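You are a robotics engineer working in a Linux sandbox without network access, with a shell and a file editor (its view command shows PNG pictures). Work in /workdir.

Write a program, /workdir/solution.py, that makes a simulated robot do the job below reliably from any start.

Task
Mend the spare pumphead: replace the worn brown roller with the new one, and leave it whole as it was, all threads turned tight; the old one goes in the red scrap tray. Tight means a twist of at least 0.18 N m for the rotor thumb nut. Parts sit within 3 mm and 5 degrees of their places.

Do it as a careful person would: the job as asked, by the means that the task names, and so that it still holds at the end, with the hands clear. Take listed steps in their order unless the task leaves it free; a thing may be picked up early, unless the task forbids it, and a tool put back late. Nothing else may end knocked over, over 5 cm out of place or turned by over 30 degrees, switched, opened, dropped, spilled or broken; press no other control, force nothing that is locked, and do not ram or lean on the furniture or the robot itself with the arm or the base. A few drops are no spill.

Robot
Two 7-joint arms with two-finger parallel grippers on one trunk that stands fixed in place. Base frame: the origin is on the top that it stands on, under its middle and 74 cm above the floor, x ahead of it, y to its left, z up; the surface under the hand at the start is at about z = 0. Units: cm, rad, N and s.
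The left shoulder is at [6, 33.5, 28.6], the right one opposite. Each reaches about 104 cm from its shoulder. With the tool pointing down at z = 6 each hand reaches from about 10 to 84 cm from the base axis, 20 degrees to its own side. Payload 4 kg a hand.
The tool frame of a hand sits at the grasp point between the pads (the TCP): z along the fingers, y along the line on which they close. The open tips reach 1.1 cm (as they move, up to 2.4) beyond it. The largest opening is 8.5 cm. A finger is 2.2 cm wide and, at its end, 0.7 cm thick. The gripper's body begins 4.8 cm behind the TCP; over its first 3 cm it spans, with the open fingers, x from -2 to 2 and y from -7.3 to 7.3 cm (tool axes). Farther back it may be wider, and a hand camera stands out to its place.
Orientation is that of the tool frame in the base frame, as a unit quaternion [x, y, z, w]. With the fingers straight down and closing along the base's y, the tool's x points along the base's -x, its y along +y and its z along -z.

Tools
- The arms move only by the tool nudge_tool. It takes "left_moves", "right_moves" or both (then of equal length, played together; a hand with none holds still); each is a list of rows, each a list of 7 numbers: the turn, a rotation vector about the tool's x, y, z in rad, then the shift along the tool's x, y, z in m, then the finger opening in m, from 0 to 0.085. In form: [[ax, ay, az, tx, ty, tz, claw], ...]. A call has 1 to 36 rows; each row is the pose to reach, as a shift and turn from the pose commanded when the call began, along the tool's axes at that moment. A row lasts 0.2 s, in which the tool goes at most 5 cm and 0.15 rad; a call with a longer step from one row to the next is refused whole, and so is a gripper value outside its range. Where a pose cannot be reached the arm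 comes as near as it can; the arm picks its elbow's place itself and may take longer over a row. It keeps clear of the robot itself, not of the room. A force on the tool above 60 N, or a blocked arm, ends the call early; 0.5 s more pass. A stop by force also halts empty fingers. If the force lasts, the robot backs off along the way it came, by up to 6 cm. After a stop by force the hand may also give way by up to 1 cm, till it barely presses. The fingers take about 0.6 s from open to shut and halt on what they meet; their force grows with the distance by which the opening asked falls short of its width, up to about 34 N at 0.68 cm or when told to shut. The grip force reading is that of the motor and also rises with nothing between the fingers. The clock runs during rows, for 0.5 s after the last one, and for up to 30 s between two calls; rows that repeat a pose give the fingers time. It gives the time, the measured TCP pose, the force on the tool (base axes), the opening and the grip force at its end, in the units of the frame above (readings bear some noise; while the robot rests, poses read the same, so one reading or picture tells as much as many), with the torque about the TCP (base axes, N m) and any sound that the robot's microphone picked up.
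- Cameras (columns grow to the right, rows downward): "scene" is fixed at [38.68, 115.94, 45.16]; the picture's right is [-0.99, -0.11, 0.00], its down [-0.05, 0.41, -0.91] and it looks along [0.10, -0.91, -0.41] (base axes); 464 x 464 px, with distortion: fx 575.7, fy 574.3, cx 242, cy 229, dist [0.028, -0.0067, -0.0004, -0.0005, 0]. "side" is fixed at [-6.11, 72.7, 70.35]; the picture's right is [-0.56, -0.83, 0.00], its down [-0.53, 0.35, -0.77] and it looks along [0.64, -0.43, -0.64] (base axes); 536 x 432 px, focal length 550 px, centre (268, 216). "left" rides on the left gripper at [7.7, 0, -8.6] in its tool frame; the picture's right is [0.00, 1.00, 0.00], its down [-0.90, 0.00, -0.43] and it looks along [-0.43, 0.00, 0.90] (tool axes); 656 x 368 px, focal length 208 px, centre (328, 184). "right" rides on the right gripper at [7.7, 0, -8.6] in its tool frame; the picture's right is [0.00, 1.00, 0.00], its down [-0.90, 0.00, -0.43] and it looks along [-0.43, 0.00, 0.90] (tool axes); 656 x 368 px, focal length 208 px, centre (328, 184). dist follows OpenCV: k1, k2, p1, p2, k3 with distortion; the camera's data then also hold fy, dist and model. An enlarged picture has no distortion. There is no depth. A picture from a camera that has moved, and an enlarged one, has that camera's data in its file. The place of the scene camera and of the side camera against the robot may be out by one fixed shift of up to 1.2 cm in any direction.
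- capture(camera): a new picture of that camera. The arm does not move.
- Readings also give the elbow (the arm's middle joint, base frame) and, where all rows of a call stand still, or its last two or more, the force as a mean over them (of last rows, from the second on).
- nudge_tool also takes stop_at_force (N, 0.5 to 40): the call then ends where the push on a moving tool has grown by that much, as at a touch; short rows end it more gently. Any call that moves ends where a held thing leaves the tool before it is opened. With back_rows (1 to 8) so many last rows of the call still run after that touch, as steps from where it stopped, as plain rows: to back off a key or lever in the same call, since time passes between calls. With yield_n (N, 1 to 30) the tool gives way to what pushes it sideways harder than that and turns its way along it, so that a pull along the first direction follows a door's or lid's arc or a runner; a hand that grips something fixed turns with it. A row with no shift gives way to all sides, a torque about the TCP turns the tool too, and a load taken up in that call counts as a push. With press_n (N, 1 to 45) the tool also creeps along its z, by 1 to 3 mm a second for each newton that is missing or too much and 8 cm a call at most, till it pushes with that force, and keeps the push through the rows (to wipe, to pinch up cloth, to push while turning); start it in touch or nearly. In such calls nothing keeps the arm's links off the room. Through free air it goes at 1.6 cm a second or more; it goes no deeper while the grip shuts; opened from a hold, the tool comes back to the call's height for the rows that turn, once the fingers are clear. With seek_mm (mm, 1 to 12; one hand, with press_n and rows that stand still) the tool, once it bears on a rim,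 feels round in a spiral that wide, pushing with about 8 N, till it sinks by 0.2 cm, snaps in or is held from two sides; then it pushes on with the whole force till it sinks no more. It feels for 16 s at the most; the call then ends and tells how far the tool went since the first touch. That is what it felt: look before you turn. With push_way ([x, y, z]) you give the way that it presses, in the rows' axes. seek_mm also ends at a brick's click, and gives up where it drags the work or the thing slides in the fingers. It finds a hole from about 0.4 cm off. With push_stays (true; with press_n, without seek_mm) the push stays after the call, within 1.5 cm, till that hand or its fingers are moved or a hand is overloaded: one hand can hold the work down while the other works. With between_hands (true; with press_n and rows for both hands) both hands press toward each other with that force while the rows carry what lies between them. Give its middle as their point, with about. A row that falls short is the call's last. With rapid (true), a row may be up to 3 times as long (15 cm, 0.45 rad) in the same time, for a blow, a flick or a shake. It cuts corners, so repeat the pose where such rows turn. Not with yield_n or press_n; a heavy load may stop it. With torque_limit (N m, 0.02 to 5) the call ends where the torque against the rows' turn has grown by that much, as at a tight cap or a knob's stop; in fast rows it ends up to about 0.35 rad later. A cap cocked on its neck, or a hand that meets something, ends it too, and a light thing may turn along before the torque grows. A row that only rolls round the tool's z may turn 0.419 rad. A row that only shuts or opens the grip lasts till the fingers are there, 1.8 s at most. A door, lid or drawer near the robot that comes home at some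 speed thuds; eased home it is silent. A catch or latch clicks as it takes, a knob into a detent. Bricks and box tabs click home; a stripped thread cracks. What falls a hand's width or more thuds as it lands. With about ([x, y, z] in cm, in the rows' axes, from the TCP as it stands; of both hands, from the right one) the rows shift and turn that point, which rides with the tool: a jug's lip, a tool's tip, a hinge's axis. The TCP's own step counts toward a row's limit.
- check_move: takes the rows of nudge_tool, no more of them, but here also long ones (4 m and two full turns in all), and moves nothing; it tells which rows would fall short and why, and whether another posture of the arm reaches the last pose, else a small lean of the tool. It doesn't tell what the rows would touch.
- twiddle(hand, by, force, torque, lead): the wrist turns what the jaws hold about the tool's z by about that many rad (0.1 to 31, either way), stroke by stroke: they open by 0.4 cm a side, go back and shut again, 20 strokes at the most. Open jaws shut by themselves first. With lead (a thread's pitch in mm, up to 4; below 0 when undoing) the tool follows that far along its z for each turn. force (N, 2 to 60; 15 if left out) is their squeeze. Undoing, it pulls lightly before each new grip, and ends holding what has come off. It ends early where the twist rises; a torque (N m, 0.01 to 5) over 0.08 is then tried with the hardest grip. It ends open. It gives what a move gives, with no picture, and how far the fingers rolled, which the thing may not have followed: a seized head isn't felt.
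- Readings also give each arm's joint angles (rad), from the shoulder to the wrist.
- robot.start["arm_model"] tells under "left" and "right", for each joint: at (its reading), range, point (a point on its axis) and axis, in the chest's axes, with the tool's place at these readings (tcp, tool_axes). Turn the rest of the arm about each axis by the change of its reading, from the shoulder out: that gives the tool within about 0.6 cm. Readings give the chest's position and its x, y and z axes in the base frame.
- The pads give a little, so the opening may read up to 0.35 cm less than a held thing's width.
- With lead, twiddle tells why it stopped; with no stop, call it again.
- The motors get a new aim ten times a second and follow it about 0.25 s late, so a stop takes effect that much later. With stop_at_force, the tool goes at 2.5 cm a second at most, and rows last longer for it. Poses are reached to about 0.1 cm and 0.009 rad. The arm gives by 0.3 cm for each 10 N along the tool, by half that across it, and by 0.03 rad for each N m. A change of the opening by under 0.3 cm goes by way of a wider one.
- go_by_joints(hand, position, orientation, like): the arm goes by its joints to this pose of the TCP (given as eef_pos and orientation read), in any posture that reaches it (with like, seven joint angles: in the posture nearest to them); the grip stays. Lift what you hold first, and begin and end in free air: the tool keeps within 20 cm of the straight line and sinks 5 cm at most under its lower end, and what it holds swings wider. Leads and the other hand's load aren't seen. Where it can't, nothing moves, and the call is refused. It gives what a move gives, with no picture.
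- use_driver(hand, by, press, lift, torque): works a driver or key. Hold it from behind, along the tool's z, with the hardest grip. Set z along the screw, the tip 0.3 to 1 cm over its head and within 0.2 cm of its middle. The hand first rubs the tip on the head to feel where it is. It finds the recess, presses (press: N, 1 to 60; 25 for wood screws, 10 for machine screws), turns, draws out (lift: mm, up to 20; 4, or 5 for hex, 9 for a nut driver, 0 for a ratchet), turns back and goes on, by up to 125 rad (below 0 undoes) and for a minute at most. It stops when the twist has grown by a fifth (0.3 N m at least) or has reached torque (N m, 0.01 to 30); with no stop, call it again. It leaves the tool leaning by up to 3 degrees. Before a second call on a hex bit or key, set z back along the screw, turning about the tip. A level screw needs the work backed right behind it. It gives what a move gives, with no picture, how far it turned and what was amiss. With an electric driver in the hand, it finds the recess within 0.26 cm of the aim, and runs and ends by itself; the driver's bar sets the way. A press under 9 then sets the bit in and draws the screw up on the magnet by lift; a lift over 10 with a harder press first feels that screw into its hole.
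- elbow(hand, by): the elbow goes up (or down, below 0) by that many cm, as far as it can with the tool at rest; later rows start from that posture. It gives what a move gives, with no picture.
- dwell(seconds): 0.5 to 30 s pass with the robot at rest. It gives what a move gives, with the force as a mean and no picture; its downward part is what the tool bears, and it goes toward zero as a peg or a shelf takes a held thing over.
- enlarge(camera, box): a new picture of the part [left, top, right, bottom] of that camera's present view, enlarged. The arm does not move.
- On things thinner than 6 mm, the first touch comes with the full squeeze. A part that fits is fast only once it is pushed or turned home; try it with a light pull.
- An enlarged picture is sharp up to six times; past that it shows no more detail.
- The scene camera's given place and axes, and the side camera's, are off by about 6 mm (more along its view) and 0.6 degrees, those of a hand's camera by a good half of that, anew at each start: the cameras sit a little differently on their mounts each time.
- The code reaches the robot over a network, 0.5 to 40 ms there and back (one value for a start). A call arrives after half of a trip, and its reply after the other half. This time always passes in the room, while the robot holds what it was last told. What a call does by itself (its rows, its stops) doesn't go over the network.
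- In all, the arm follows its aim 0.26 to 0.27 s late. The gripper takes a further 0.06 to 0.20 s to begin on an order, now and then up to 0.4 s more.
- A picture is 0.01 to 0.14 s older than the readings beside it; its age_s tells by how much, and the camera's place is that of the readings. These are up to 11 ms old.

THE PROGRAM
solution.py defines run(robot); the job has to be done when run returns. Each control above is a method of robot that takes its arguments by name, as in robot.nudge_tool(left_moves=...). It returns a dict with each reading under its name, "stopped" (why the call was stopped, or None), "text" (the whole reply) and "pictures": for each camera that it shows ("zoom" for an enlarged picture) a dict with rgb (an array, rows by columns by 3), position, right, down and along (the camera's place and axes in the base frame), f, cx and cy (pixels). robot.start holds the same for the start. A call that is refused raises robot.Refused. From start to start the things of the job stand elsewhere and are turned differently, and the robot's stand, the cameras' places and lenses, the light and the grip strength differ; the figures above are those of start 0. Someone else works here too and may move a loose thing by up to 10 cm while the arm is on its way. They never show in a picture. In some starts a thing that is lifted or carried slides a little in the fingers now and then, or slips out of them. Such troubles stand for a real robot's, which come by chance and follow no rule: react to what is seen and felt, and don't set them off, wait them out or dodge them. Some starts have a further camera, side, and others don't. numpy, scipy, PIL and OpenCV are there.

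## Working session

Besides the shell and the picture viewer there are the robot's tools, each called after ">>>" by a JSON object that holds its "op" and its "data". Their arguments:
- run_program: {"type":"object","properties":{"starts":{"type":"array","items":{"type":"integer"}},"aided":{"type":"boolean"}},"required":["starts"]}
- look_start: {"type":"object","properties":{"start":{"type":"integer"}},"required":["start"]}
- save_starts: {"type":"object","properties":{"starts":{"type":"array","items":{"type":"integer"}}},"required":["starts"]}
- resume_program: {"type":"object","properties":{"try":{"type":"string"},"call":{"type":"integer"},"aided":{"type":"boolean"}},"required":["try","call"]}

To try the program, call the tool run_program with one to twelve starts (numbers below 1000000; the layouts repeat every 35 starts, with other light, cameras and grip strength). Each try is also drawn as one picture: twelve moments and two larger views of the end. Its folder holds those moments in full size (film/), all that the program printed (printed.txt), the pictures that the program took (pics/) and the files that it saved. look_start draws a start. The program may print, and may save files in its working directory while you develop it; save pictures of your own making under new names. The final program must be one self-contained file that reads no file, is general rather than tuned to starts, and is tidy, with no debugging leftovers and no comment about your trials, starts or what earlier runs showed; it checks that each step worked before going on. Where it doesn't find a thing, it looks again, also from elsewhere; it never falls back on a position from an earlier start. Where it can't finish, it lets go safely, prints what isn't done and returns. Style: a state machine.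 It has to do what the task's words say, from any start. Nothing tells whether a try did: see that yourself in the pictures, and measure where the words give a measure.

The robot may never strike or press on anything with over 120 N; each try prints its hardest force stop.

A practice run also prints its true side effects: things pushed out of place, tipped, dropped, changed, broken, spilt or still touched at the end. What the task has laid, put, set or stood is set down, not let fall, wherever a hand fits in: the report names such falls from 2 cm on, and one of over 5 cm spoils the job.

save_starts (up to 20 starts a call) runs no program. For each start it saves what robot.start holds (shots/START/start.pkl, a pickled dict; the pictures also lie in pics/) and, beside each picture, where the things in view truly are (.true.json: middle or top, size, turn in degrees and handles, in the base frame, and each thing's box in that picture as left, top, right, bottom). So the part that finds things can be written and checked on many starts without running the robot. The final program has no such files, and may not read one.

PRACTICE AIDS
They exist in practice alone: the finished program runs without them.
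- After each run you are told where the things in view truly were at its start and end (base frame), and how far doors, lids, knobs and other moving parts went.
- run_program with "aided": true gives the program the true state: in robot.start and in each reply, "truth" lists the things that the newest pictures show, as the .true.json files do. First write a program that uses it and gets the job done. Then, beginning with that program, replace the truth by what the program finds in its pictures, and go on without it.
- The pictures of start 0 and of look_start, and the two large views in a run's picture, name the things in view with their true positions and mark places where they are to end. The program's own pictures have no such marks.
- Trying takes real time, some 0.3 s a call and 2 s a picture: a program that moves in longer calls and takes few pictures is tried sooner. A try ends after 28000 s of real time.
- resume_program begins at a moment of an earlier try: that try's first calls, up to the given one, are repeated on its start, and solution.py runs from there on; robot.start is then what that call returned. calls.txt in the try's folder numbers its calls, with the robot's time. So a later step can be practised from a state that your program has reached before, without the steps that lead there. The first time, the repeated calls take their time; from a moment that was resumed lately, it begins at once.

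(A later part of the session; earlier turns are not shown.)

```bash
cd /workdir; ls; ls src old runs | head -80; wc -l src/*.py; cat mk.sh
```

```text
__pycache__
base_dev.py
dev.py
lib_dev.py
mk.sh
mont.py
old
pics
runs
sheet.py
shots
solution.py
src
start0
t1.py
t10.py
t11.py
t2.py
t3.py
t4.py
t5.py
t6.py
t7.py
t8.py
t9.py
topdown.py
view
old:
src_v0
v1
v2a

runs:
003_start0
004_start0
005_start0
006_start0
007_start0
008_start0
009_start0
010_start0
011_start1
011_start17
011_start20
011_start23
011_start30
011_start5
012_start0
012_start20
012_start23
012_start5
013_start1
013_start10
013_start15
013_start2
013_start20
013_start23
013_start3
013_start4
013_start6
013_start7
013_start8
013_start9
014_start20
014_start4
014_start8
015_start11
015_start12
015_start13
015_start14
015_start16
015_start17
015_start18
015_start19
015_start21
015_start22
015_start24
015_start8
016_start25
016_start26
016_start27
016_start28
016_start29
016_start30
016_start31
016_start32
016_start33
016_start34
016_start6
016_start9

src:
a_geom.py
b_view.py
c_fit.py
d_things.py
e_hand.py
f_scene.py
g_job.py
z_dev.py
  122 src/a_geom.py
  119 src/b_view.py
  139 src/c_fit.py
  150 src/d_things.py
  227 src/e_hand.py
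  200 src/f_scene.py
  619 src/g_job.py
   99 src/z_dev.py
 1675 total
#!/bin/bash
# mk.sh dev [drill chance] [seed] [nutless] | final
cd /workdir
if [ "$1" = final ]; then cat src/[a-h]_*.py > solution.py; else cat src/[a-h]_*.py src/z_dev.py | sed "s/__DRILL__/${2:-0}/; s/__SEED__/${3:-0}/; s/__NUTLESS__/${4:-0}/" > solution.py; fi
python -m py_compile solution.py && wc -l solution.py; python -m pyflakes solution.py 2>/dev/null
```

```bash
cd /workdir; cat src/a_geom.py src/b_view.py src/c_fit.py
```

```text
"""Replaces the worn roller of the spare pumphead.

Lengths are in cm and angles in rad, in the base frame unless said otherwise.
A pose is [x, y, z, tilt about x, tilt about y, yaw] of the middle of a thing's foot.
A stance is [x, y, z, yaw, pitch] of a hand. The hand's frame sits at the TCP, with z toward
the wrist, y along the closing line and the camera on the side of -x.
"""
from collections import namedtuple
from contextlib import suppress
from functools import cached_property, partial

import cv2
import numpy as np
from scipy.optimize import least_squares
from scipy.spatial.transform import Rotation


class Trouble(Exception):
    """Something did not go as it should; the step may be tried again."""


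def first_found(results):
    return next((result for result in results if result is not None), None)


# ---------------------------------------------------------------- geometry

UP = np.array([0.0, 0.0, 1.0])
TOOL_AXES = np.diag([-1.0, 1.0, -1.0])      # the tool's axes in the hand's frame

# An upright prism that takes up room: round unless it has few sides, and hollow if it has a bore.
Post = namedtuple("Post", "x y radius low high sides yaw bore", defaults=(360, 0.0, -np.inf))


def wrap(angle, period=2 * np.pi):
    return (angle + period / 2) % period - period / 2


def heading(angle):
    return np.array([np.cos(angle), np.sin(angle)])


def bearing(v):
    return float(np.arctan2(v[1], v[0]))


def at(xy, z):
    return np.array([xy[0], xy[1], z], float)


def apart(a, b):
    return float(np.hypot(a[0] - b[0], a[1] - b[1]))


def turn(rotvec):
    return Rotation.from_rotvec(rotvec).as_matrix()


def rotvec_of(axes):
    return Rotation.from_matrix(axes).as_rotvec()


def pose_at(xy, z=0.0, yaw=0.0):
    return np.array([xy[0], xy[1], z, 0.0, 0.0, yaw])


def axes_of(pose):
    return turn([pose[3], pose[4], 0.0]) @ turn(pose[5] * UP)


def pose_from(place, axes):
    x, y, z = axes[:, 2]
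    tilt = np.arctan2(np.hypot(x, y), z) * heading(bearing((-y, x)))
    return np.array([*place, *tilt, bearing((turn([*tilt, 0.0]).T @ axes)[:, 0])])


def tilt_of(pose):
    return float(np.hypot(pose[3], pose[4]))


def placed(points, pose):
    return points @ axes_of(pose).T + pose[:3]


def hand_axes(yaw, pitch):
    return turn(yaw * UP) @ turn([0.0, pitch, 0.0])


def tip_reach(opening):
    """How far the finger tips stand beyond the TCP at an opening."""
    return np.sqrt(5.715 ** 2 - (opening / 2 - 0.55) ** 2) - 3.255


def outside(points, post):
    """How far points lie outside a post, seen from above."""
    dx, dy = points[..., 0] - post.x, points[..., 1] - post.y
    radius = np.hypot(dx, dy)
    if post.sides < 12:
        radius = radius * np.cos(wrap(np.arctan2(dy, dx) - post.yaw, 2 * np.pi / post.sides))
    return np.maximum(radius - post.radius, post.bore - radius)


def rise_over(points, posts, margin=0.0):
    """How far a set of points has to rise to be clear of the table and of the posts under it."""
    ground = np.zeros(points.shape[:-1])
    for post in posts:
        ground = np.maximum(ground, post.high * (outside(points, post) < margin))
    return (ground - points[..., 2]).max(-1)


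def in_sight(points, eye, posts):
    """Which points none of the posts hides from the eye."""
    seen = np.ones(points.shape[:-1], bool)
    ray = eye - points + 1e-9
    for post in posts:
        ends = [np.clip((z - points[..., 2]) / ray[..., 2], 0, 1) for z in (post.low, post.high)]
        off = points[..., :2] - (post.x, post.y)
        nearest = np.clip(-(off * ray[..., :2]).sum(-1) / (ray[..., :2] ** 2).sum(-1), *ends)
        seen &= (ends[1] <= ends[0]) | (outside(points + nearest[..., None] * ray, post) > 0)
    return seen


# ---------------------------------------------------------------- pictures

# Colours are told against the table's, as logarithms, so that the light and the camera's cast drop out.
Tint = namedtuple("Tint", "red red_spread green green_spread darkest lightest")
TABLE = Tint(0.0, 0.13, 0.0, 0.06, -0.5, 9.0)
WHITE = Tint(0.29, 0.15, -0.01, 0.07, -0.15, 9.0)
STEEL = Tint(0.26, 0.18, 0.0, 0.08, -0.7, 9.0)
BLACK = Tint(0.28, 0.3, -0.01, 0.12, -9.0, -0.45)
BRASS = Tint(1.35, 0.8, 0.29, 0.22, -9.0, 9.0)
BROWN = Tint(0.94, 0.42, -0.03, 0.15, -9.0, 9.0)
NAVY = Tint(-0.03, 0.22, -0.07, 0.07, -9.0, -0.3)
RED = Tint(1.2, 0.7, -0.46, 0.26, -9.0, 9.0)
GREEN = Tint(-0.04, 0.35, 0.55, 0.33, -9.0, 9.0)


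def sample(image, pixels):
    grid = np.clip(pixels, -1e4, 1e4).astype(np.float32)
    grid = grid.reshape(-1, grid.shape[-2], 2)
    values = cv2.remap(image, grid, None, cv2.INTER_LINEAR, borderMode=cv2.BORDER_REPLICATE)
    return values.reshape(pixels.shape[:-1] + image.shape[2:])


class Camera:
    """A hand camera's place, axes and lens; the trim corrects how it sits on its mount."""

    def __init__(self, picture):
        u, _, vt = np.linalg.svd(np.array([picture[k] for k in ("right", "down", "along")], float).T)
        self.given_place, self.given_axes = np.array(picture["position"], float), u @ vt
        self.focal = float(picture["f"])
        self.middle = np.array([picture["cx"], picture["cy"]], float) - 0.5
        self.size = np.array(np.shape(picture["rgb"])[1::-1])
        self.trim = np.zeros(6)

    @property
    def place(self):
        return self.given_place + self.given_axes @ self.trim[:3]

    def refer_to(self, place, axes):
        """From now on the camera is told in this frame."""
        self.given_place, self.given_axes = (self.given_place - place) @ axes, axes.T @ self.given_axes

    def local(self, points):
        return (points - self.place) @ (self.given_axes @ turn(self.trim[3:]))

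    def project(self, points):
        local = self.local(points)
        return self.middle + self.focal * local[..., :2] / np.maximum(local[..., 2:], 1e-3)

    def scale(self, point):
        """Pixels per cm at a point."""
        return self.focal / max(self.local(point)[2], 1.0)


class View(Camera):
    """A picture by a hand camera, with the hand as it stood."""

    def __init__(self, picture, hand):
        super().__init__(picture)
        self.level = np.log(np.asarray(picture["rgb"], np.float32) + 12)
        self.trim, self.cast = hand.trim, hand.cast
        self.hand_axes, self.opening = hand.axes, hand.opening
        self.hand_place = self.given_place - hand.axes @ np.mean(hand.mounts, 0)
        self.slopes = {}

    def ride_with_hand(self):
        self.refer_to(self.hand_place, self.hand_axes)
        self.hand_place, self.hand_axes = np.zeros(3), np.eye(3)
        return self

    def sees(self, points):
        """Which points lie in the picture and are not behind the hand itself."""
        pixel = self.project(points)
        seen = ((pixel > 3) & (pixel < self.size - 4)).all(-1)
        eye, local = ((p - self.hand_place) @ self.hand_axes for p in (self.place, points))
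        eye[1], local[..., 1] = 0.0, np.abs(local[..., 1])
        ray = local - eye + 1e-9
        tip, half = tip_reach(self.opening), self.opening / 2
        for low, high in (([-1.3, half + 0.03, -tip - 0.2], [1.3, half + 1.5, 4.0]),
                          ([-2.2, half - 0.1, 3.4 - tip], [2.2, 7.8, 9.0]),
                          ([-2.5, -1.0, 4.4], [2.5, 5.0, 12.0])):
            a, b = (low - eye) / ray, (high - eye) / ray
            enter, leave = np.minimum(a, b).max(-1), np.maximum(a, b).min(-1)
            seen &= ~((enter < leave) & (enter < 1) & (leave > 0))
        return seen

    @cached_property
    def hues(self):
        """Red against blue, and green against both."""
        r, g, b = cv2.split(cv2.GaussianBlur(self.level, (0, 0), 0.8))
        return np.dstack([r - b, g - (r + b) / 2])

    @cached_property
    def brightness(self):
        """Brightness against that of the table nearby."""
        level = cv2.GaussianBlur(self.level.mean(2), (0, 0), 0.8)
        weight = self.hue_likeness(TABLE) * np.exp(2 * (level - level.max())) + 1e-6
        total, count = (cv2.blur(cv2.blur(image, (121, 121)), (121, 121)) for image in (weight * level, weight))
        return level - total / count

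    def hue_likeness(self, tint):
        off = (self.hues - self.cast - (tint.red, tint.green)) / (tint.red_spread, tint.green_spread)
        return np.exp(-(off ** 2).sum(2) ** 2).astype(np.float32)

    def likeness(self, tint):
        """How well each pixel has a tint, from 0 to 1."""
        within = np.minimum(self.brightness - tint.darkest, tint.lightest - self.brightness)
        return self.hue_likeness(tint) * np.clip(0.5 + 5 * within, 0, 1)

    def edge_strength(self, pixels, normals, blur):
        """The contrast of an edge with these normals at these pixels."""
        if blur not in self.slopes:
            level = cv2.GaussianBlur(self.level, (0, 0), blur)
            self.slopes[blur] = [cv2.Sobel(level, cv2.CV_32F, dx, 1 - dx, scale=(blur + 0.5) / 8) for dx in (1, 0)]
        gx, gy = (sample(slope, pixels) for slope in self.slopes[blur])
        nx, ny = normals[..., :1], normals[..., 1:]
        across, along = (np.linalg.norm(slope, axis=-1) for slope in (gx * nx + gy * ny, gy * nx - gx * ny))
        return np.maximum(across - 1.5 * along, 0)


# ---------------------------------------------------------------- outlines and their fit
# An outline is a function that gives, for an eye in the thing's own frame, rows of [point, tangent].

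def circle(radius, z, centre=(0.0, 0.0), count=36):
    a = (np.arange(count) + 0.5) * 2 * np.pi / count
    c, s, zero = np.cos(a), np.sin(a), np.zeros(count)
    return np.column_stack([centre[0] + radius * c, centre[1] + radius * s, zero + z, -s, c, zero])


def polygon(apothem, z, sides, count):
    rows = []
    for k in range(sides):
        out, along = heading(2 * np.pi * k / sides), heading(2 * np.pi * k / sides + np.pi / 2)
        for t in np.linspace(-0.85, 0.85, count) * apothem * np.tan(np.pi / sides):
            rows.append([*(apothem * out + t * along), z, *along, 0.0])
    return np.array(rows)


def contour(rim, low, high, eye):
    """Of an upright prism with this rim, the parts of its upper and lower edge that bound it."""
    facing = (eye[0] - rim[:, 0]) * rim[:, 4] - (eye[1] - rim[:, 1]) * rim[:, 3] > 0
    return np.vstack([rim[facing != (eye[2] > high)] + [0, 0, high, 0, 0, 0],
                      rim[facing == (eye[2] > low)] + [0, 0, low, 0, 0, 0]])


def drum(radius, low, high, eye):
    """The contour of an upright cylinder with eased edges."""
    rows = [contour(circle(radius - 0.04, 0.0), low + 0.03, high - 0.03, eye)]
    distance = np.hypot(eye[0], eye[1])
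    if distance > 1.5 * radius:
        for side in (-1, 1):
            flank = radius * heading(bearing(eye) + side * np.arccos(radius / distance))
            rows += [[*flank, z, 0, 0, 1] for z in np.arange(low + 0.2, high - 0.1, 0.3)]
    return np.vstack(rows)


def visible_outline(view, outline, pose, posts):
    """The outline's points that show in a view, in the thing's frame, and their normals in the picture."""
    axes = axes_of(pose)
    rows = outline((view.place - pose[:3]) @ axes)
    points = placed(rows[:, :3], pose)
    seen = view.sees(points) & in_sight(points, view.place, posts)
    tangents = (view.project(points + 0.01 * rows[:, 3:] @ axes.T) - view.project(points))[seen]
    tangents /= np.linalg.norm(tangents, axis=1, keepdims=True) + 1e-12
    return rows[seen, :3], tangents[:, ::-1] * (1, -1)


def support(strength):
    return strength ** 2 / (strength ** 2 + 0.025 ** 2)


def level_shifts(reach, step):
    ticks = np.arange(-np.ceil(reach / step), np.ceil(reach / step) + 1) * step
    return np.array([(x, y, 0.0) for x in ticks for y in ticks])


def search(views, outline, poses, reach, posts=(), rise=None):
    """Of these poses, each shifted level within a reach, the one whose outline lies best on the edges.

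    With rise, a function of a pose and its shifts, each trial is also set to the height that it tells."""
    scale = views[0].scale(poses[0][:3])
    step = max(reach / 14, (3.5 if rise else 1.5) / scale)
    blur = round(np.clip(0.6 * step * scale, 1, 4))
    level = level_shifts(reach, step)
    best, best_score = poses[0], 0.0
    for pose in poses:
        shifts = level + rise(pose, level)[:, None] * UP if rise else level
        scores = np.zeros(len(shifts))
        for view in views:
            points, normals = visible_outline(view, outline, pose, posts)
            if len(points) >= 12:
                pixels = view.project(placed(points, pose) + shifts[:, None])
                scores += support(view.edge_strength(pixels, normals, blur) / 2).mean(1)
        if scores.max() > best_score:
            best, best_score = pose + [*shifts[scores.argmax()], 0, 0, 0], scores.max()
    return best


def nearest_edges(view, pixels, normals, width):
    """Along each normal, the offset of the likeliest edge and the support that it gives."""
    offsets = np.arange(-np.ceil(width) - 1, np.ceil(width) + 1.1, 0.5)
    strength = view.edge_strength(pixels[:, None] + offsets[:, None] * normals[:, None], normals[:, None], 1)
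    left, mid, right = strength[:, :-2], strength[:, 1:-1], strength[:, 2:]
    worth = ((mid >= left) & (mid > right)) * np.sqrt(mid) * np.exp(-(offsets[1:-1] / width) ** 2)
    pick = (np.arange(len(pixels)), worth.argmax(1))
    between = (left - right)[pick] / np.minimum(2 * (left - 2 * mid + right)[pick], -1e-9)
    return offsets[1:-1][pick[1]] + 0.5 * np.clip(between, -1, 1), support(mid[pick]) * (worth[pick] > 0)


def edge_misses(view, outline, pose, free, posts, reach):
    """A row for each visible point: how far its edge is off, the edge's support, and how the free parts
    of the pose move the point. Lengths are in units of the width of the strip that is searched."""
    points, normals = visible_outline(view, outline, pose, posts)
    if len(points) < 12:
        return np.zeros((0, 2 + len(free)))
    pixels, width = view.project(placed(points, pose)), max(reach * view.scale(pose[:3]), 2.0)
    gap, weight = nearest_edges(view, pixels, normals, width)
    slopes = [((view.project(placed(points, pose + 1e-3 * np.eye(6)[k])) - pixels) * normals).sum(1) for k in free]
    return np.column_stack([gap / width, weight, *(1e3 * slope / width for slope in slopes)])


def fit(views, outline, pose, spread, posts=(), slack=0.2):
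    """Pulls an outline onto the edges; spread tells how far each part of the pose may be off (0: not at all).

    Gives the pose and the share of the outline that lies on edges."""
    free = np.flatnonzero(spread)
    stiffness = 0.4 / np.array(spread, float)[free] ** 2
    first, pose, share = pose, pose.copy(), 0.0
    for reach in np.append(np.geomspace(slack, 0.08, 4), 0.08):
        rows = np.vstack([edge_misses(view, outline, pose, free, posts, reach) for view in views])
        if len(rows) == 0:
            return pose, 0.0
        gap, weight, slope = rows[:, 0], rows[:, 1], rows[:, 2:]
        step = np.zeros(len(free))
        for _ in range(5):
            trust = weight / (1 + (2.5 * (gap - slope @ step)) ** 2) ** 2
            step = np.linalg.solve(slope.T * trust @ slope + np.diag(stiffness),
                                   slope.T @ (trust * gap) + stiffness * (first - pose)[free])
        pose[free] += step
        share = float(np.mean(weight * (np.abs(gap - slope @ step) < 0.7)))
    return pose, share


def fit_mount(views, outline, poses):
    """From the pose that one standing thing seems to have in each view: its true pose and the camera's trim."""
    points = [visible_outline(view, outline, pose, ())[0] for view, pose in zip(views, poses)]
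    marks = [view.project(placed(p, pose)) for view, p, pose in zip(views, points, poses)]

    def misses(values):
        rows = [values[3:] / [0.25, 0.25, 0.6, 0.005, 0.005, 0.005]]
        for view, p, mark in zip(views, points, marks):
            view.trim = values[3:]
            rows.append(0.2 * (view.project(placed(p, pose_at(values, 0.0, values[2]))) - mark).ravel())
        return np.concatenate(rows)

    values = least_squares(misses, [*poses[0][[0, 1, 5]], *np.zeros(6)], loss="soft_l1", x_scale="jac").x
    return pose_at(values, 0.0, values[2]), values[3:]
```

```bash
cd /workdir; cat src/d_things.py src/e_hand.py
```

```text
# ---------------------------------------------------------------- the things

PIN_CIRCLE, PIN_TOP, SHAFT_TOP = 2.1, 6.5, 8.5
THIRD = 2 * np.pi / 3


class Part:
    """A turned part of the pumphead: its shape, how it is gripped and mounted, and where it is."""

    def __init__(self, name, tint, drum, grip, seat, entry, foot=None, bore=0.35, holes=(), rims=()):
        self.name, self.tint = name, tint
        self.radius, self.low, self.high = drum     # the drum that the fingers take
        self.foot = foot or self.radius             # its radius below the drum
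        self.girth = max(self.foot, self.radius)
        self.even = self.low == 0                   # both its ends are alike
        self.bore, self.holes, self.rims = bore, holes, rims
        self.grip = grip            # the TCP's height over its foot
        self.seat = seat            # its foot's height when mounted
        self.entry = entry          # its foot's height where it meets what it is mounted on
        self.pose = None
        self.mounted = False
        self.home = None            # its pose on the pumphead, in the pumphead's frame

    def outline(self, eye, holes=False):
        rows = [drum(self.radius, self.low, self.high, eye)]
        if self.bore and not 0 < eye[2] < self.high:
            centres = [(0.0, 0.0), *(self.holes if holes else ())]
            rows += [circle(self.bore, self.high * (eye[2] > 0), centre, 14) for centre in centres]
        for rim in (circle(radius, z, count=20) for radius, z in self.rims):
            rows.append(rim[in_sight(rim[:, :3], eye, [Post(0, 0, self.radius + 0.1, self.low, self.high)])])
        return np.vstack(rows)

    def outline_with_holes(self, eye):
        return self.outline(eye, holes=True)

    def shell(self, inset=0.0):
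        """Points on its surface."""
        rings = [(self.foot, z) for z in np.linspace(0, self.low, int(self.low / 2.5) + 2)]
        rings += [(self.radius, (self.low + self.high) / 2), (self.radius, self.high)]
        rings += [(self.radius / 2, 0.0)] * (self.radius > 2)
        return np.vstack([circle(radius - inset, z, count=int(4 * radius) + 6)[:, :3] for radius, z in rings])

    def middle(self, pose):
        """The middle of the drum."""
        return placed((self.low + self.high) / 2 * UP, pose)

    def width(self, axis):
        """Its width between the fingers, with its axis as given in the hand's frame."""
        return self.high if abs(axis[1]) > 0.7 else 2 * self.radius

    def posts(self, pose):
        if tilt_of(pose) > 0.3:
            points = placed(self.shell(), pose)
            return [Post(*points.mean(0)[:2], np.hypot(self.girth, self.high / 2), 0, points[:, 2].max())]
        x, y, z = pose[:3]
        return [Post(x, y, self.foot, z, z + self.low), Post(x, y, self.radius, z + self.low, z + self.high)]


def make_parts():
    holes = [PIN_CIRCLE * heading(k * THIRD) for k in range(3)]
    return (Part("cover", NAVY, (1.4, 7.0, 9.0), grip=9.7, seat=3.0, entry=4.0, foot=4.75, bore=0.0,
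                 rims=((4.7, 6.87), (4.4, 0.0))),
            Part("thumb nut", BLACK, (1.26, 0.7, 1.7), grip=2.7, seat=7.8, entry=SHAFT_TOP, foot=0.9, bore=0.3),
            Part("collar", BRASS, (1.1, 0.0, 1.2), grip=2.65, seat=6.6, entry=SHAFT_TOP),
            Part("disc", STEEL, (2.8, 0.0, 0.6), grip=2.1, seat=6.0, entry=SHAFT_TOP, holes=holes),
            Part("worn roller", BROWN, (1.0, 0.0, 2.4), grip=3.5, seat=3.5, entry=PIN_TOP),
            Part("new roller", WHITE, (1.0, 0.0, 2.4), grip=3.5, seat=3.5, entry=PIN_TOP))


def body_outline(eye):
    """The pumphead's square plate and eight-sided body."""
    rows = np.vstack([polygon(6.4, 1.0, 4, 16), contour(polygon(5.24, 0.0, 8, 7), 1.0, 2.95, eye)])
    return rows[in_sight(rows[:, :3], eye, [Post(0, 0, 5.1, 1.0, 2.9), Post(0, 0, 3.1, 3.0, 6.6)])]


def whole_outline(eye):
    """The same with the disc and the cover's knob."""
    rows = np.vstack([body_outline(eye), circle(2.8, 6.53)])
    return np.vstack([rows[in_sight(rows[:, :3], eye, [Post(0, 0, 1.5, 7.0, 12.1)])], drum(1.4, 10.05, 12.0, eye)])


# ---------------------------------------------------------------- the table

class Chart:
    """The table from above: how far it goes and where it is bare."""

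    CELL = 0.5

    def __init__(self):
        self.grid = np.dstack(np.meshgrid(np.arange(-15, 95, self.CELL), np.arange(-95, 95, self.CELL), indexing="ij"))
        self.bare = np.zeros(self.grid.shape[:2], bool)
        self.top = np.zeros(self.grid.shape[:2], bool)

    def distances(self, xy):
        return np.linalg.norm(self.grid - np.asarray(xy)[:2], axis=2)

    def laid_out(self, view, image, z, posts=()):
        """A picture laid on the level z, and where it shows something other than the hand and the posts."""
        eye, points = view.place, np.dstack([self.grid, np.full(self.top.shape, float(z))])
        seen = view.sees(points) & (self.distances(eye) < 2.2 * (eye[2] - z))
        seen[seen] = in_sight(eye + (points[seen] - eye) * eye[2] / (eye[2] - z), eye, posts)
        return sample(image, view.project(points)), seen

    def cast_of(self, view):
        """The table's hue in a view: the commonest one in front of the robot."""
        hues, seen = self.laid_out(view, view.hues, 0.0)
        hues = hues[seen & (self.distances((20, 0)) < 35)]
        if len(hues) < 400:
            raise Trouble("the table is not in view")
        trials = hues[::len(hues) // 200]
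        near = [(np.abs(hues - trial) < (0.05, 0.025)).all(1) for trial in trials]
        return hues[max(near, key=np.sum)].mean(0)

    def add(self, view, posts=(), renew=False):
        like, seen = self.laid_out(view, view.likeness(TABLE), 0.0, posts)
        self.bare = np.where(seen, like > 0.5, self.bare) if renew else self.bare | (seen & (like > 0.5))
        solid = cv2.morphologyEx((self.bare | self.top).astype(np.uint8), cv2.MORPH_OPEN, np.ones((7, 7), np.uint8))
        patches = cv2.findContours(solid, cv2.RETR_EXTERNAL, cv2.CHAIN_APPROX_SIMPLE)[0]
        if patches:
            hull = cv2.convexHull(max(patches, key=cv2.contourArea))
            self.top = cv2.fillConvexPoly(np.zeros_like(solid), hull, 1) > 0

    def within(self, inner, outer):
        size = int(outer / self.CELL)
        radii = np.hypot(*np.mgrid[-size:size + 1, -size:size + 1]) * self.CELL
        return ((radii >= inner) & (radii <= outer)).astype(np.float32)

    def sightings(self, view, image, radius, z, posts=(), count=3):
        """The likeliest places on the table of a patch of this radius in a likeness picture."""
        like, seen = self.laid_out(view, image, z, posts)
        like, seen = like * seen, seen.astype(np.float32)
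        core, ring = self.within(0, 0.85 * radius), self.within(1.6 * radius + 0.5, 1.6 * radius + 2.5)
        score = cv2.filter2D(like, -1, core / core.sum())
        score -= cv2.filter2D(like, -1, ring) / (cv2.filter2D(seen, -1, ring) + 1)
        score *= self.top
        places = []
        while len(places) < count and score.max() > 0.2:
            place = self.grid[np.unravel_index(score.argmax(), score.shape)]
            score[self.distances(place) < 2 * radius + 1] = 0
            for _ in range(3):
                weight = like * (self.distances(place) < 1.6 * radius + 0.5) + 1e-12
                place = np.tensordot(weight, self.grid, 2) / weight.sum()
            places.append(place)
        return places

    def room(self, mask):
        """Each cell's distance from the edge of a mask."""
        return cv2.distanceTransform(mask.astype(np.uint8), cv2.DIST_L2, 5) * self.CELL


# ---------------------------------------------------------------- the hands

TRAVEL = 16.0       # the TCP's height on the way, with nothing in the fingers
MAX_TWIST = 2.45    # how far the wrist is turned either way from its middle
ROOM = 1.6          # how much wider than a part the fingers open


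def raised(stance, by):
    return stance + [0, 0, by, 0, 0]


def hand_balls(opening):
    """The hand as balls [x, y, z, radius] in its own frame: fingers, links, body, camera, wrist."""
    half, tip = opening / 2, tip_reach(opening)
    side = np.array([[-0.6, half + 0.4, 0.5 - tip, 0.5], [0.6, half + 0.4, 0.5 - tip, 0.5],
                     [0, half + 0.6, 2.2 - tip, 1.0], [0, half + 1.5, 5.2 - tip, 1.9],
                     [0, 5.4, 7.5, 2.0], [-6, 2.5, 16, 2.5]])
    return np.vstack([side, side * [1, -1, 1, 1], [-8.3, 0, 10.1, 2.3], [3.7, 0, 10.5, 2.3],
                      [[0, 0, z, 4.6] for z in (11, 18, 25, 32)]])


def lowest(stance, balls, posts, margin=0.0):
    """The least height of a stance at which these balls stay over the table and the posts."""
    undersides = stance[:3] + balls[:, :3] @ hand_axes(*stance[3:]).T - balls[:, 3:] * UP
    return stance[2] + rise_over(undersides, posts, margin + balls[:, 3])


def crowding(stance, balls, posts):
    """A cost that grows as these balls come near the posts."""
    centres = stance[:3] + balls[:, :3] @ hand_axes(*stance[3:]).T
    gaps = np.array([np.hypot(np.maximum(outside(centres, post), 0), np.maximum(centres[:, 2] - post.high, 0))
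                     for post in posts]) - balls[:, 3]
    return float((np.maximum(2 - gaps.min(1), 0) ** 2).sum())


class Hand:
    """One arm with its gripper and camera."""

    def __init__(self, robot, side):
        self.robot, self.side, self.reading = robot, side, robot.start
        model = robot.start["arm_model"][side]
        self.shoulder = at(model["point"][0], model["point"][1][2]) + robot.start["chest position"]
        self.wrist_sense = -np.sign(np.dot(model["axis"][6], model["tool_axes"][2]))
        self.aim = self.place, self.axes    # the pose that the arm is believed to be told
        self.gap = 8.5                      # the opening that the fingers are told
        self.sounds = ""
        self.camera = Camera(robot.start["pictures"][side])
        self.camera.refer_to(self.place, self.axes)
        self.mounts = [self.camera.given_place]     # the camera's place on the hand, as each picture gives it
        self.trim, self.cast, self.calibrated = np.zeros(6), None, False
        _, azimuth, _, twist, _ = self.polar(self.stance)
        self.lookout = self.from_polar([30.0, azimuth, 51.0, np.clip(twist, -2.6, 2.6), 0.0])
        self.porch = self.from_polar([32.0, azimuth, 46.0, 0.0, 0.0])       # on the way to the rest
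        self.rest = self.from_polar([58.0, azimuth, 85.0, 0.0, 1.4])        # over the other arm's way

    def read(self, name):
        return np.array(self.reading[f"{self.side}_{name}"], float)

    @property
    def place(self):
        return self.read("eef_pos")

    @property
    def axes(self):
        return Rotation.from_quat(self.read("orientation")).as_matrix() @ TOOL_AXES

    @property
    def opening(self):
        return float(self.read("gripper_width"))

    @property
    def stance(self):
        place, axes = self.aim
        by_wrist = bearing(place - self.shoulder) + np.pi + self.wrist_sense * self.read("joint angles")[6]
        yaw = by_wrist + wrap(bearing((axes[1, 1], -axes[0, 1])) - by_wrist)
        return np.array([*place, yaw, np.arctan2(-axes[2, 0], axes[2, 2])])

    @property
    def twist(self):
        return self.polar(self.stance)[3]

    @property
    def parked(self):
        return self.place[2] > self.lookout[2] + 5

    # Ways are laid out as [radius, azimuth, z, twist, pitch] round the shoulder,
    # so that they keep their distance from it and the wrist stays within its range.

    def polar(self, stance):
        azimuth = bearing(stance[:3] - self.shoulder)
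        return np.array([apart(stance, self.shoulder), azimuth, stance[2], stance[3] - azimuth - np.pi, stance[4]])

    def from_polar(self, polar):
        radius, azimuth, z, twist, pitch = polar
        return np.array([*(self.shoulder[:2] + radius * heading(azimuth)), z, twist + azimuth + np.pi, pitch])

    def unwound(self, stance):
        """The same stance with the wrist turned least."""
        twist = self.polar(stance)[3]
        return stance + [0, 0, 0, wrap(twist) - twist, 0]

    def over(self, xy, z, twist=None):
        """An upright stance as near over a place as the arm easily gets."""
        twist = np.clip(self.twist, -2.0, 2.0) if twist is None else twist
        offset = np.asarray(xy)[:2] - self.shoulder[:2]
        return self.from_polar([np.clip(np.linalg.norm(offset), 23, 62), bearing(offset), z, twist, 0.0])

    def spans(self, stance):
        """Whether the wrist's distance from the shoulder and its twist are within the arm's range."""
        wrist = stance[:3] + 31 * hand_axes(*stance[3:])[:, 2]
        return 24.0 < np.linalg.norm(wrist - self.shoulder) < 71.5 and abs(self.polar(stance)[3]) <= MAX_TWIST + 0.01

    def way(self, stances, pace, turn_pace=0.13):
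        """The stances, a row apart, that lead from the present one through these."""
        corners, way = [self.polar(stance) for stance in (self.stance, *stances)], []
        for a, b in zip(corners, corners[1:]):
            d = b - a
            length, angle = np.linalg.norm([d[0], d[1] * max(a[0], b[0]), d[2]]), np.hypot(d[1] + d[3], d[4])
            shares = np.linspace(0, 1, int(max(length / pace, angle / turn_pace)) + 2)[1:]
            way += [self.from_polar(a + share * d) for share in shares]
        return way

    def poses(self, stances, pace, turn_pace=0.13):
        return [(stance[:3], hand_axes(*stance[3:])) for stance in self.way(stances, pace, turn_pace)]

    def corners_to(self, stance):
        """The corners of a way that crosses over all things and ends over a stance."""
        here, there = self.stance, raised(stance, max(TRAVEL - stance[2], 0))
        if self.parked:
            return [self.porch, there]
        return [raised(here, TRAVEL - here[2]), there] if here[2] < TRAVEL - 1 else [there]

    def rows(self, poses):
        place, tool = self.aim[0], self.aim[1] @ TOOL_AXES
        rows, last = [], np.zeros(3)
        for there, axes in poses:
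            short = rotvec_of(tool.T @ axes @ TOOL_AXES)
            long = short * (1 - 2 * np.pi / (np.linalg.norm(short) + 1e-9))
            last = long if np.linalg.norm(long - last) < np.linalg.norm(short - last) - 1 else short
            rows.append([*last.tolist(), *((there - place) @ tool / 100).tolist(), self.gap / 100])
        return {f"{self.side}_moves": rows}

    def can_reach(self, stance):
        poses = self.poses(self.corners_to(stance) + [stance], 14.0, 0.45)
        return "short" not in self.robot.check_move(**self.rows(poses[-36:]))["text"]

    def take_reading(self, reading):
        self.reading = reading
        self.aim = self.place, self.axes
        self.sounds += f" {reading.get('heard', '')}"
        return reading["stopped"]

    def play(self, poses, **options):
        """Runs rows through these poses; gives why the call was stopped, if it was."""
        stopped = self.take_reading(self.robot.nudge_tool(**self.rows(poses), **options))
        if not stopped and "press_n" not in options and np.linalg.norm(self.place - poses[-1][0]) < 1.0:
            self.aim = poses[-1]
        return stopped

    def go(self, *stances, pace=3.5):
        """A move through free air. Half of what it misses by is taken as a bias and made up for in the next."""
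        poses = self.poses(stances, pace)
        for first in range(0, len(poses), 22):
            place, axes = poses[first:first + 22][-1]
            stopped = self.play(poses[first:first + 22])
            miss, turned = self.place - place, rotvec_of(self.axes @ axes.T)
            if stopped or np.linalg.norm(miss) > 1.0 or np.linalg.norm(turned) > 0.08:
                self.aim = self.place, self.axes
                raise Trouble(f"the {self.side} hand did not get to its place ({stopped or 'it fell short'})")
        self.aim = place + 0.5 * miss, turn(0.4 * turned) @ axes

    def travel(self, stance):
        self.go(*self.corners_to(stance))
        self.raise_elbow()

    def raise_elbow(self):
        """Brings the elbow back up if it has swung out to a side."""
        out, elbow = heading(bearing(self.place - self.shoulder)), self.read("elbow") - self.shoulder
        if abs(out[0] * elbow[1] - out[1] * elbow[0]) > 15:
            self.take_reading(self.robot.elbow(hand=self.side, by=15))

    def settle(self, stance):
        for _ in range(3):
            self.go(stance, pace=1.5)
            if np.linalg.norm(self.place - stance[:3]) < 0.1:
                return

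    def feel(self, rise, pace, force):
        """A move straight up or down that ends at a touch; tells whether it was ended."""
        place, axes = self.aim
        heights = np.linspace(0, rise, min(int(abs(rise) / pace), 35) + 2)[1:]
        return bool(self.play([(place + z * UP, axes) for z in heights], stop_at_force=force))

    def seek(self, width_mm, force):
        """Presses down and feels round for the hole."""
        down = -UP @ self.aim[1] @ TOOL_AXES
        self.play([self.aim] * 4, press_n=force, seek_mm=width_mm, push_way=down.tolist())

    def set_fingers(self, gap):
        self.gap = min(gap, 8.5)
        self.play([self.aim] * 2)

    def twiddle(self, **options):
        stopped = self.take_reading(self.robot.twiddle(hand=self.side, **options))
        self.gap = 0.0 if self.read("gripper_force") > 5 else self.opening
        return stopped or ""

    def park(self):
        if not self.parked:
            self.go(*self.corners_to(self.porch), self.rest)

    def view_of(self, picture):
        self.mounts.append((picture["position"] - self.place) @ self.axes)
        return View(picture, self)

    def look(self):
        return self.view_of(self.robot.capture(camera=self.side)["pictures"][self.side])

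    def look_at(self, point, half):
        """An enlarged picture of what lies within half of a point."""
        local, size = (point - self.place) @ self.axes, self.camera.size
        reach = np.clip(half * self.camera.scale(local), 30, size[1] / 2)
        middle = np.clip(self.camera.project(local), reach, size - reach)
        box = [int(v) for v in (*(middle - reach), *(middle + reach))]
        return self.view_of(self.robot.enlarge(camera=self.side, box=box)["pictures"]["zoom"])
```

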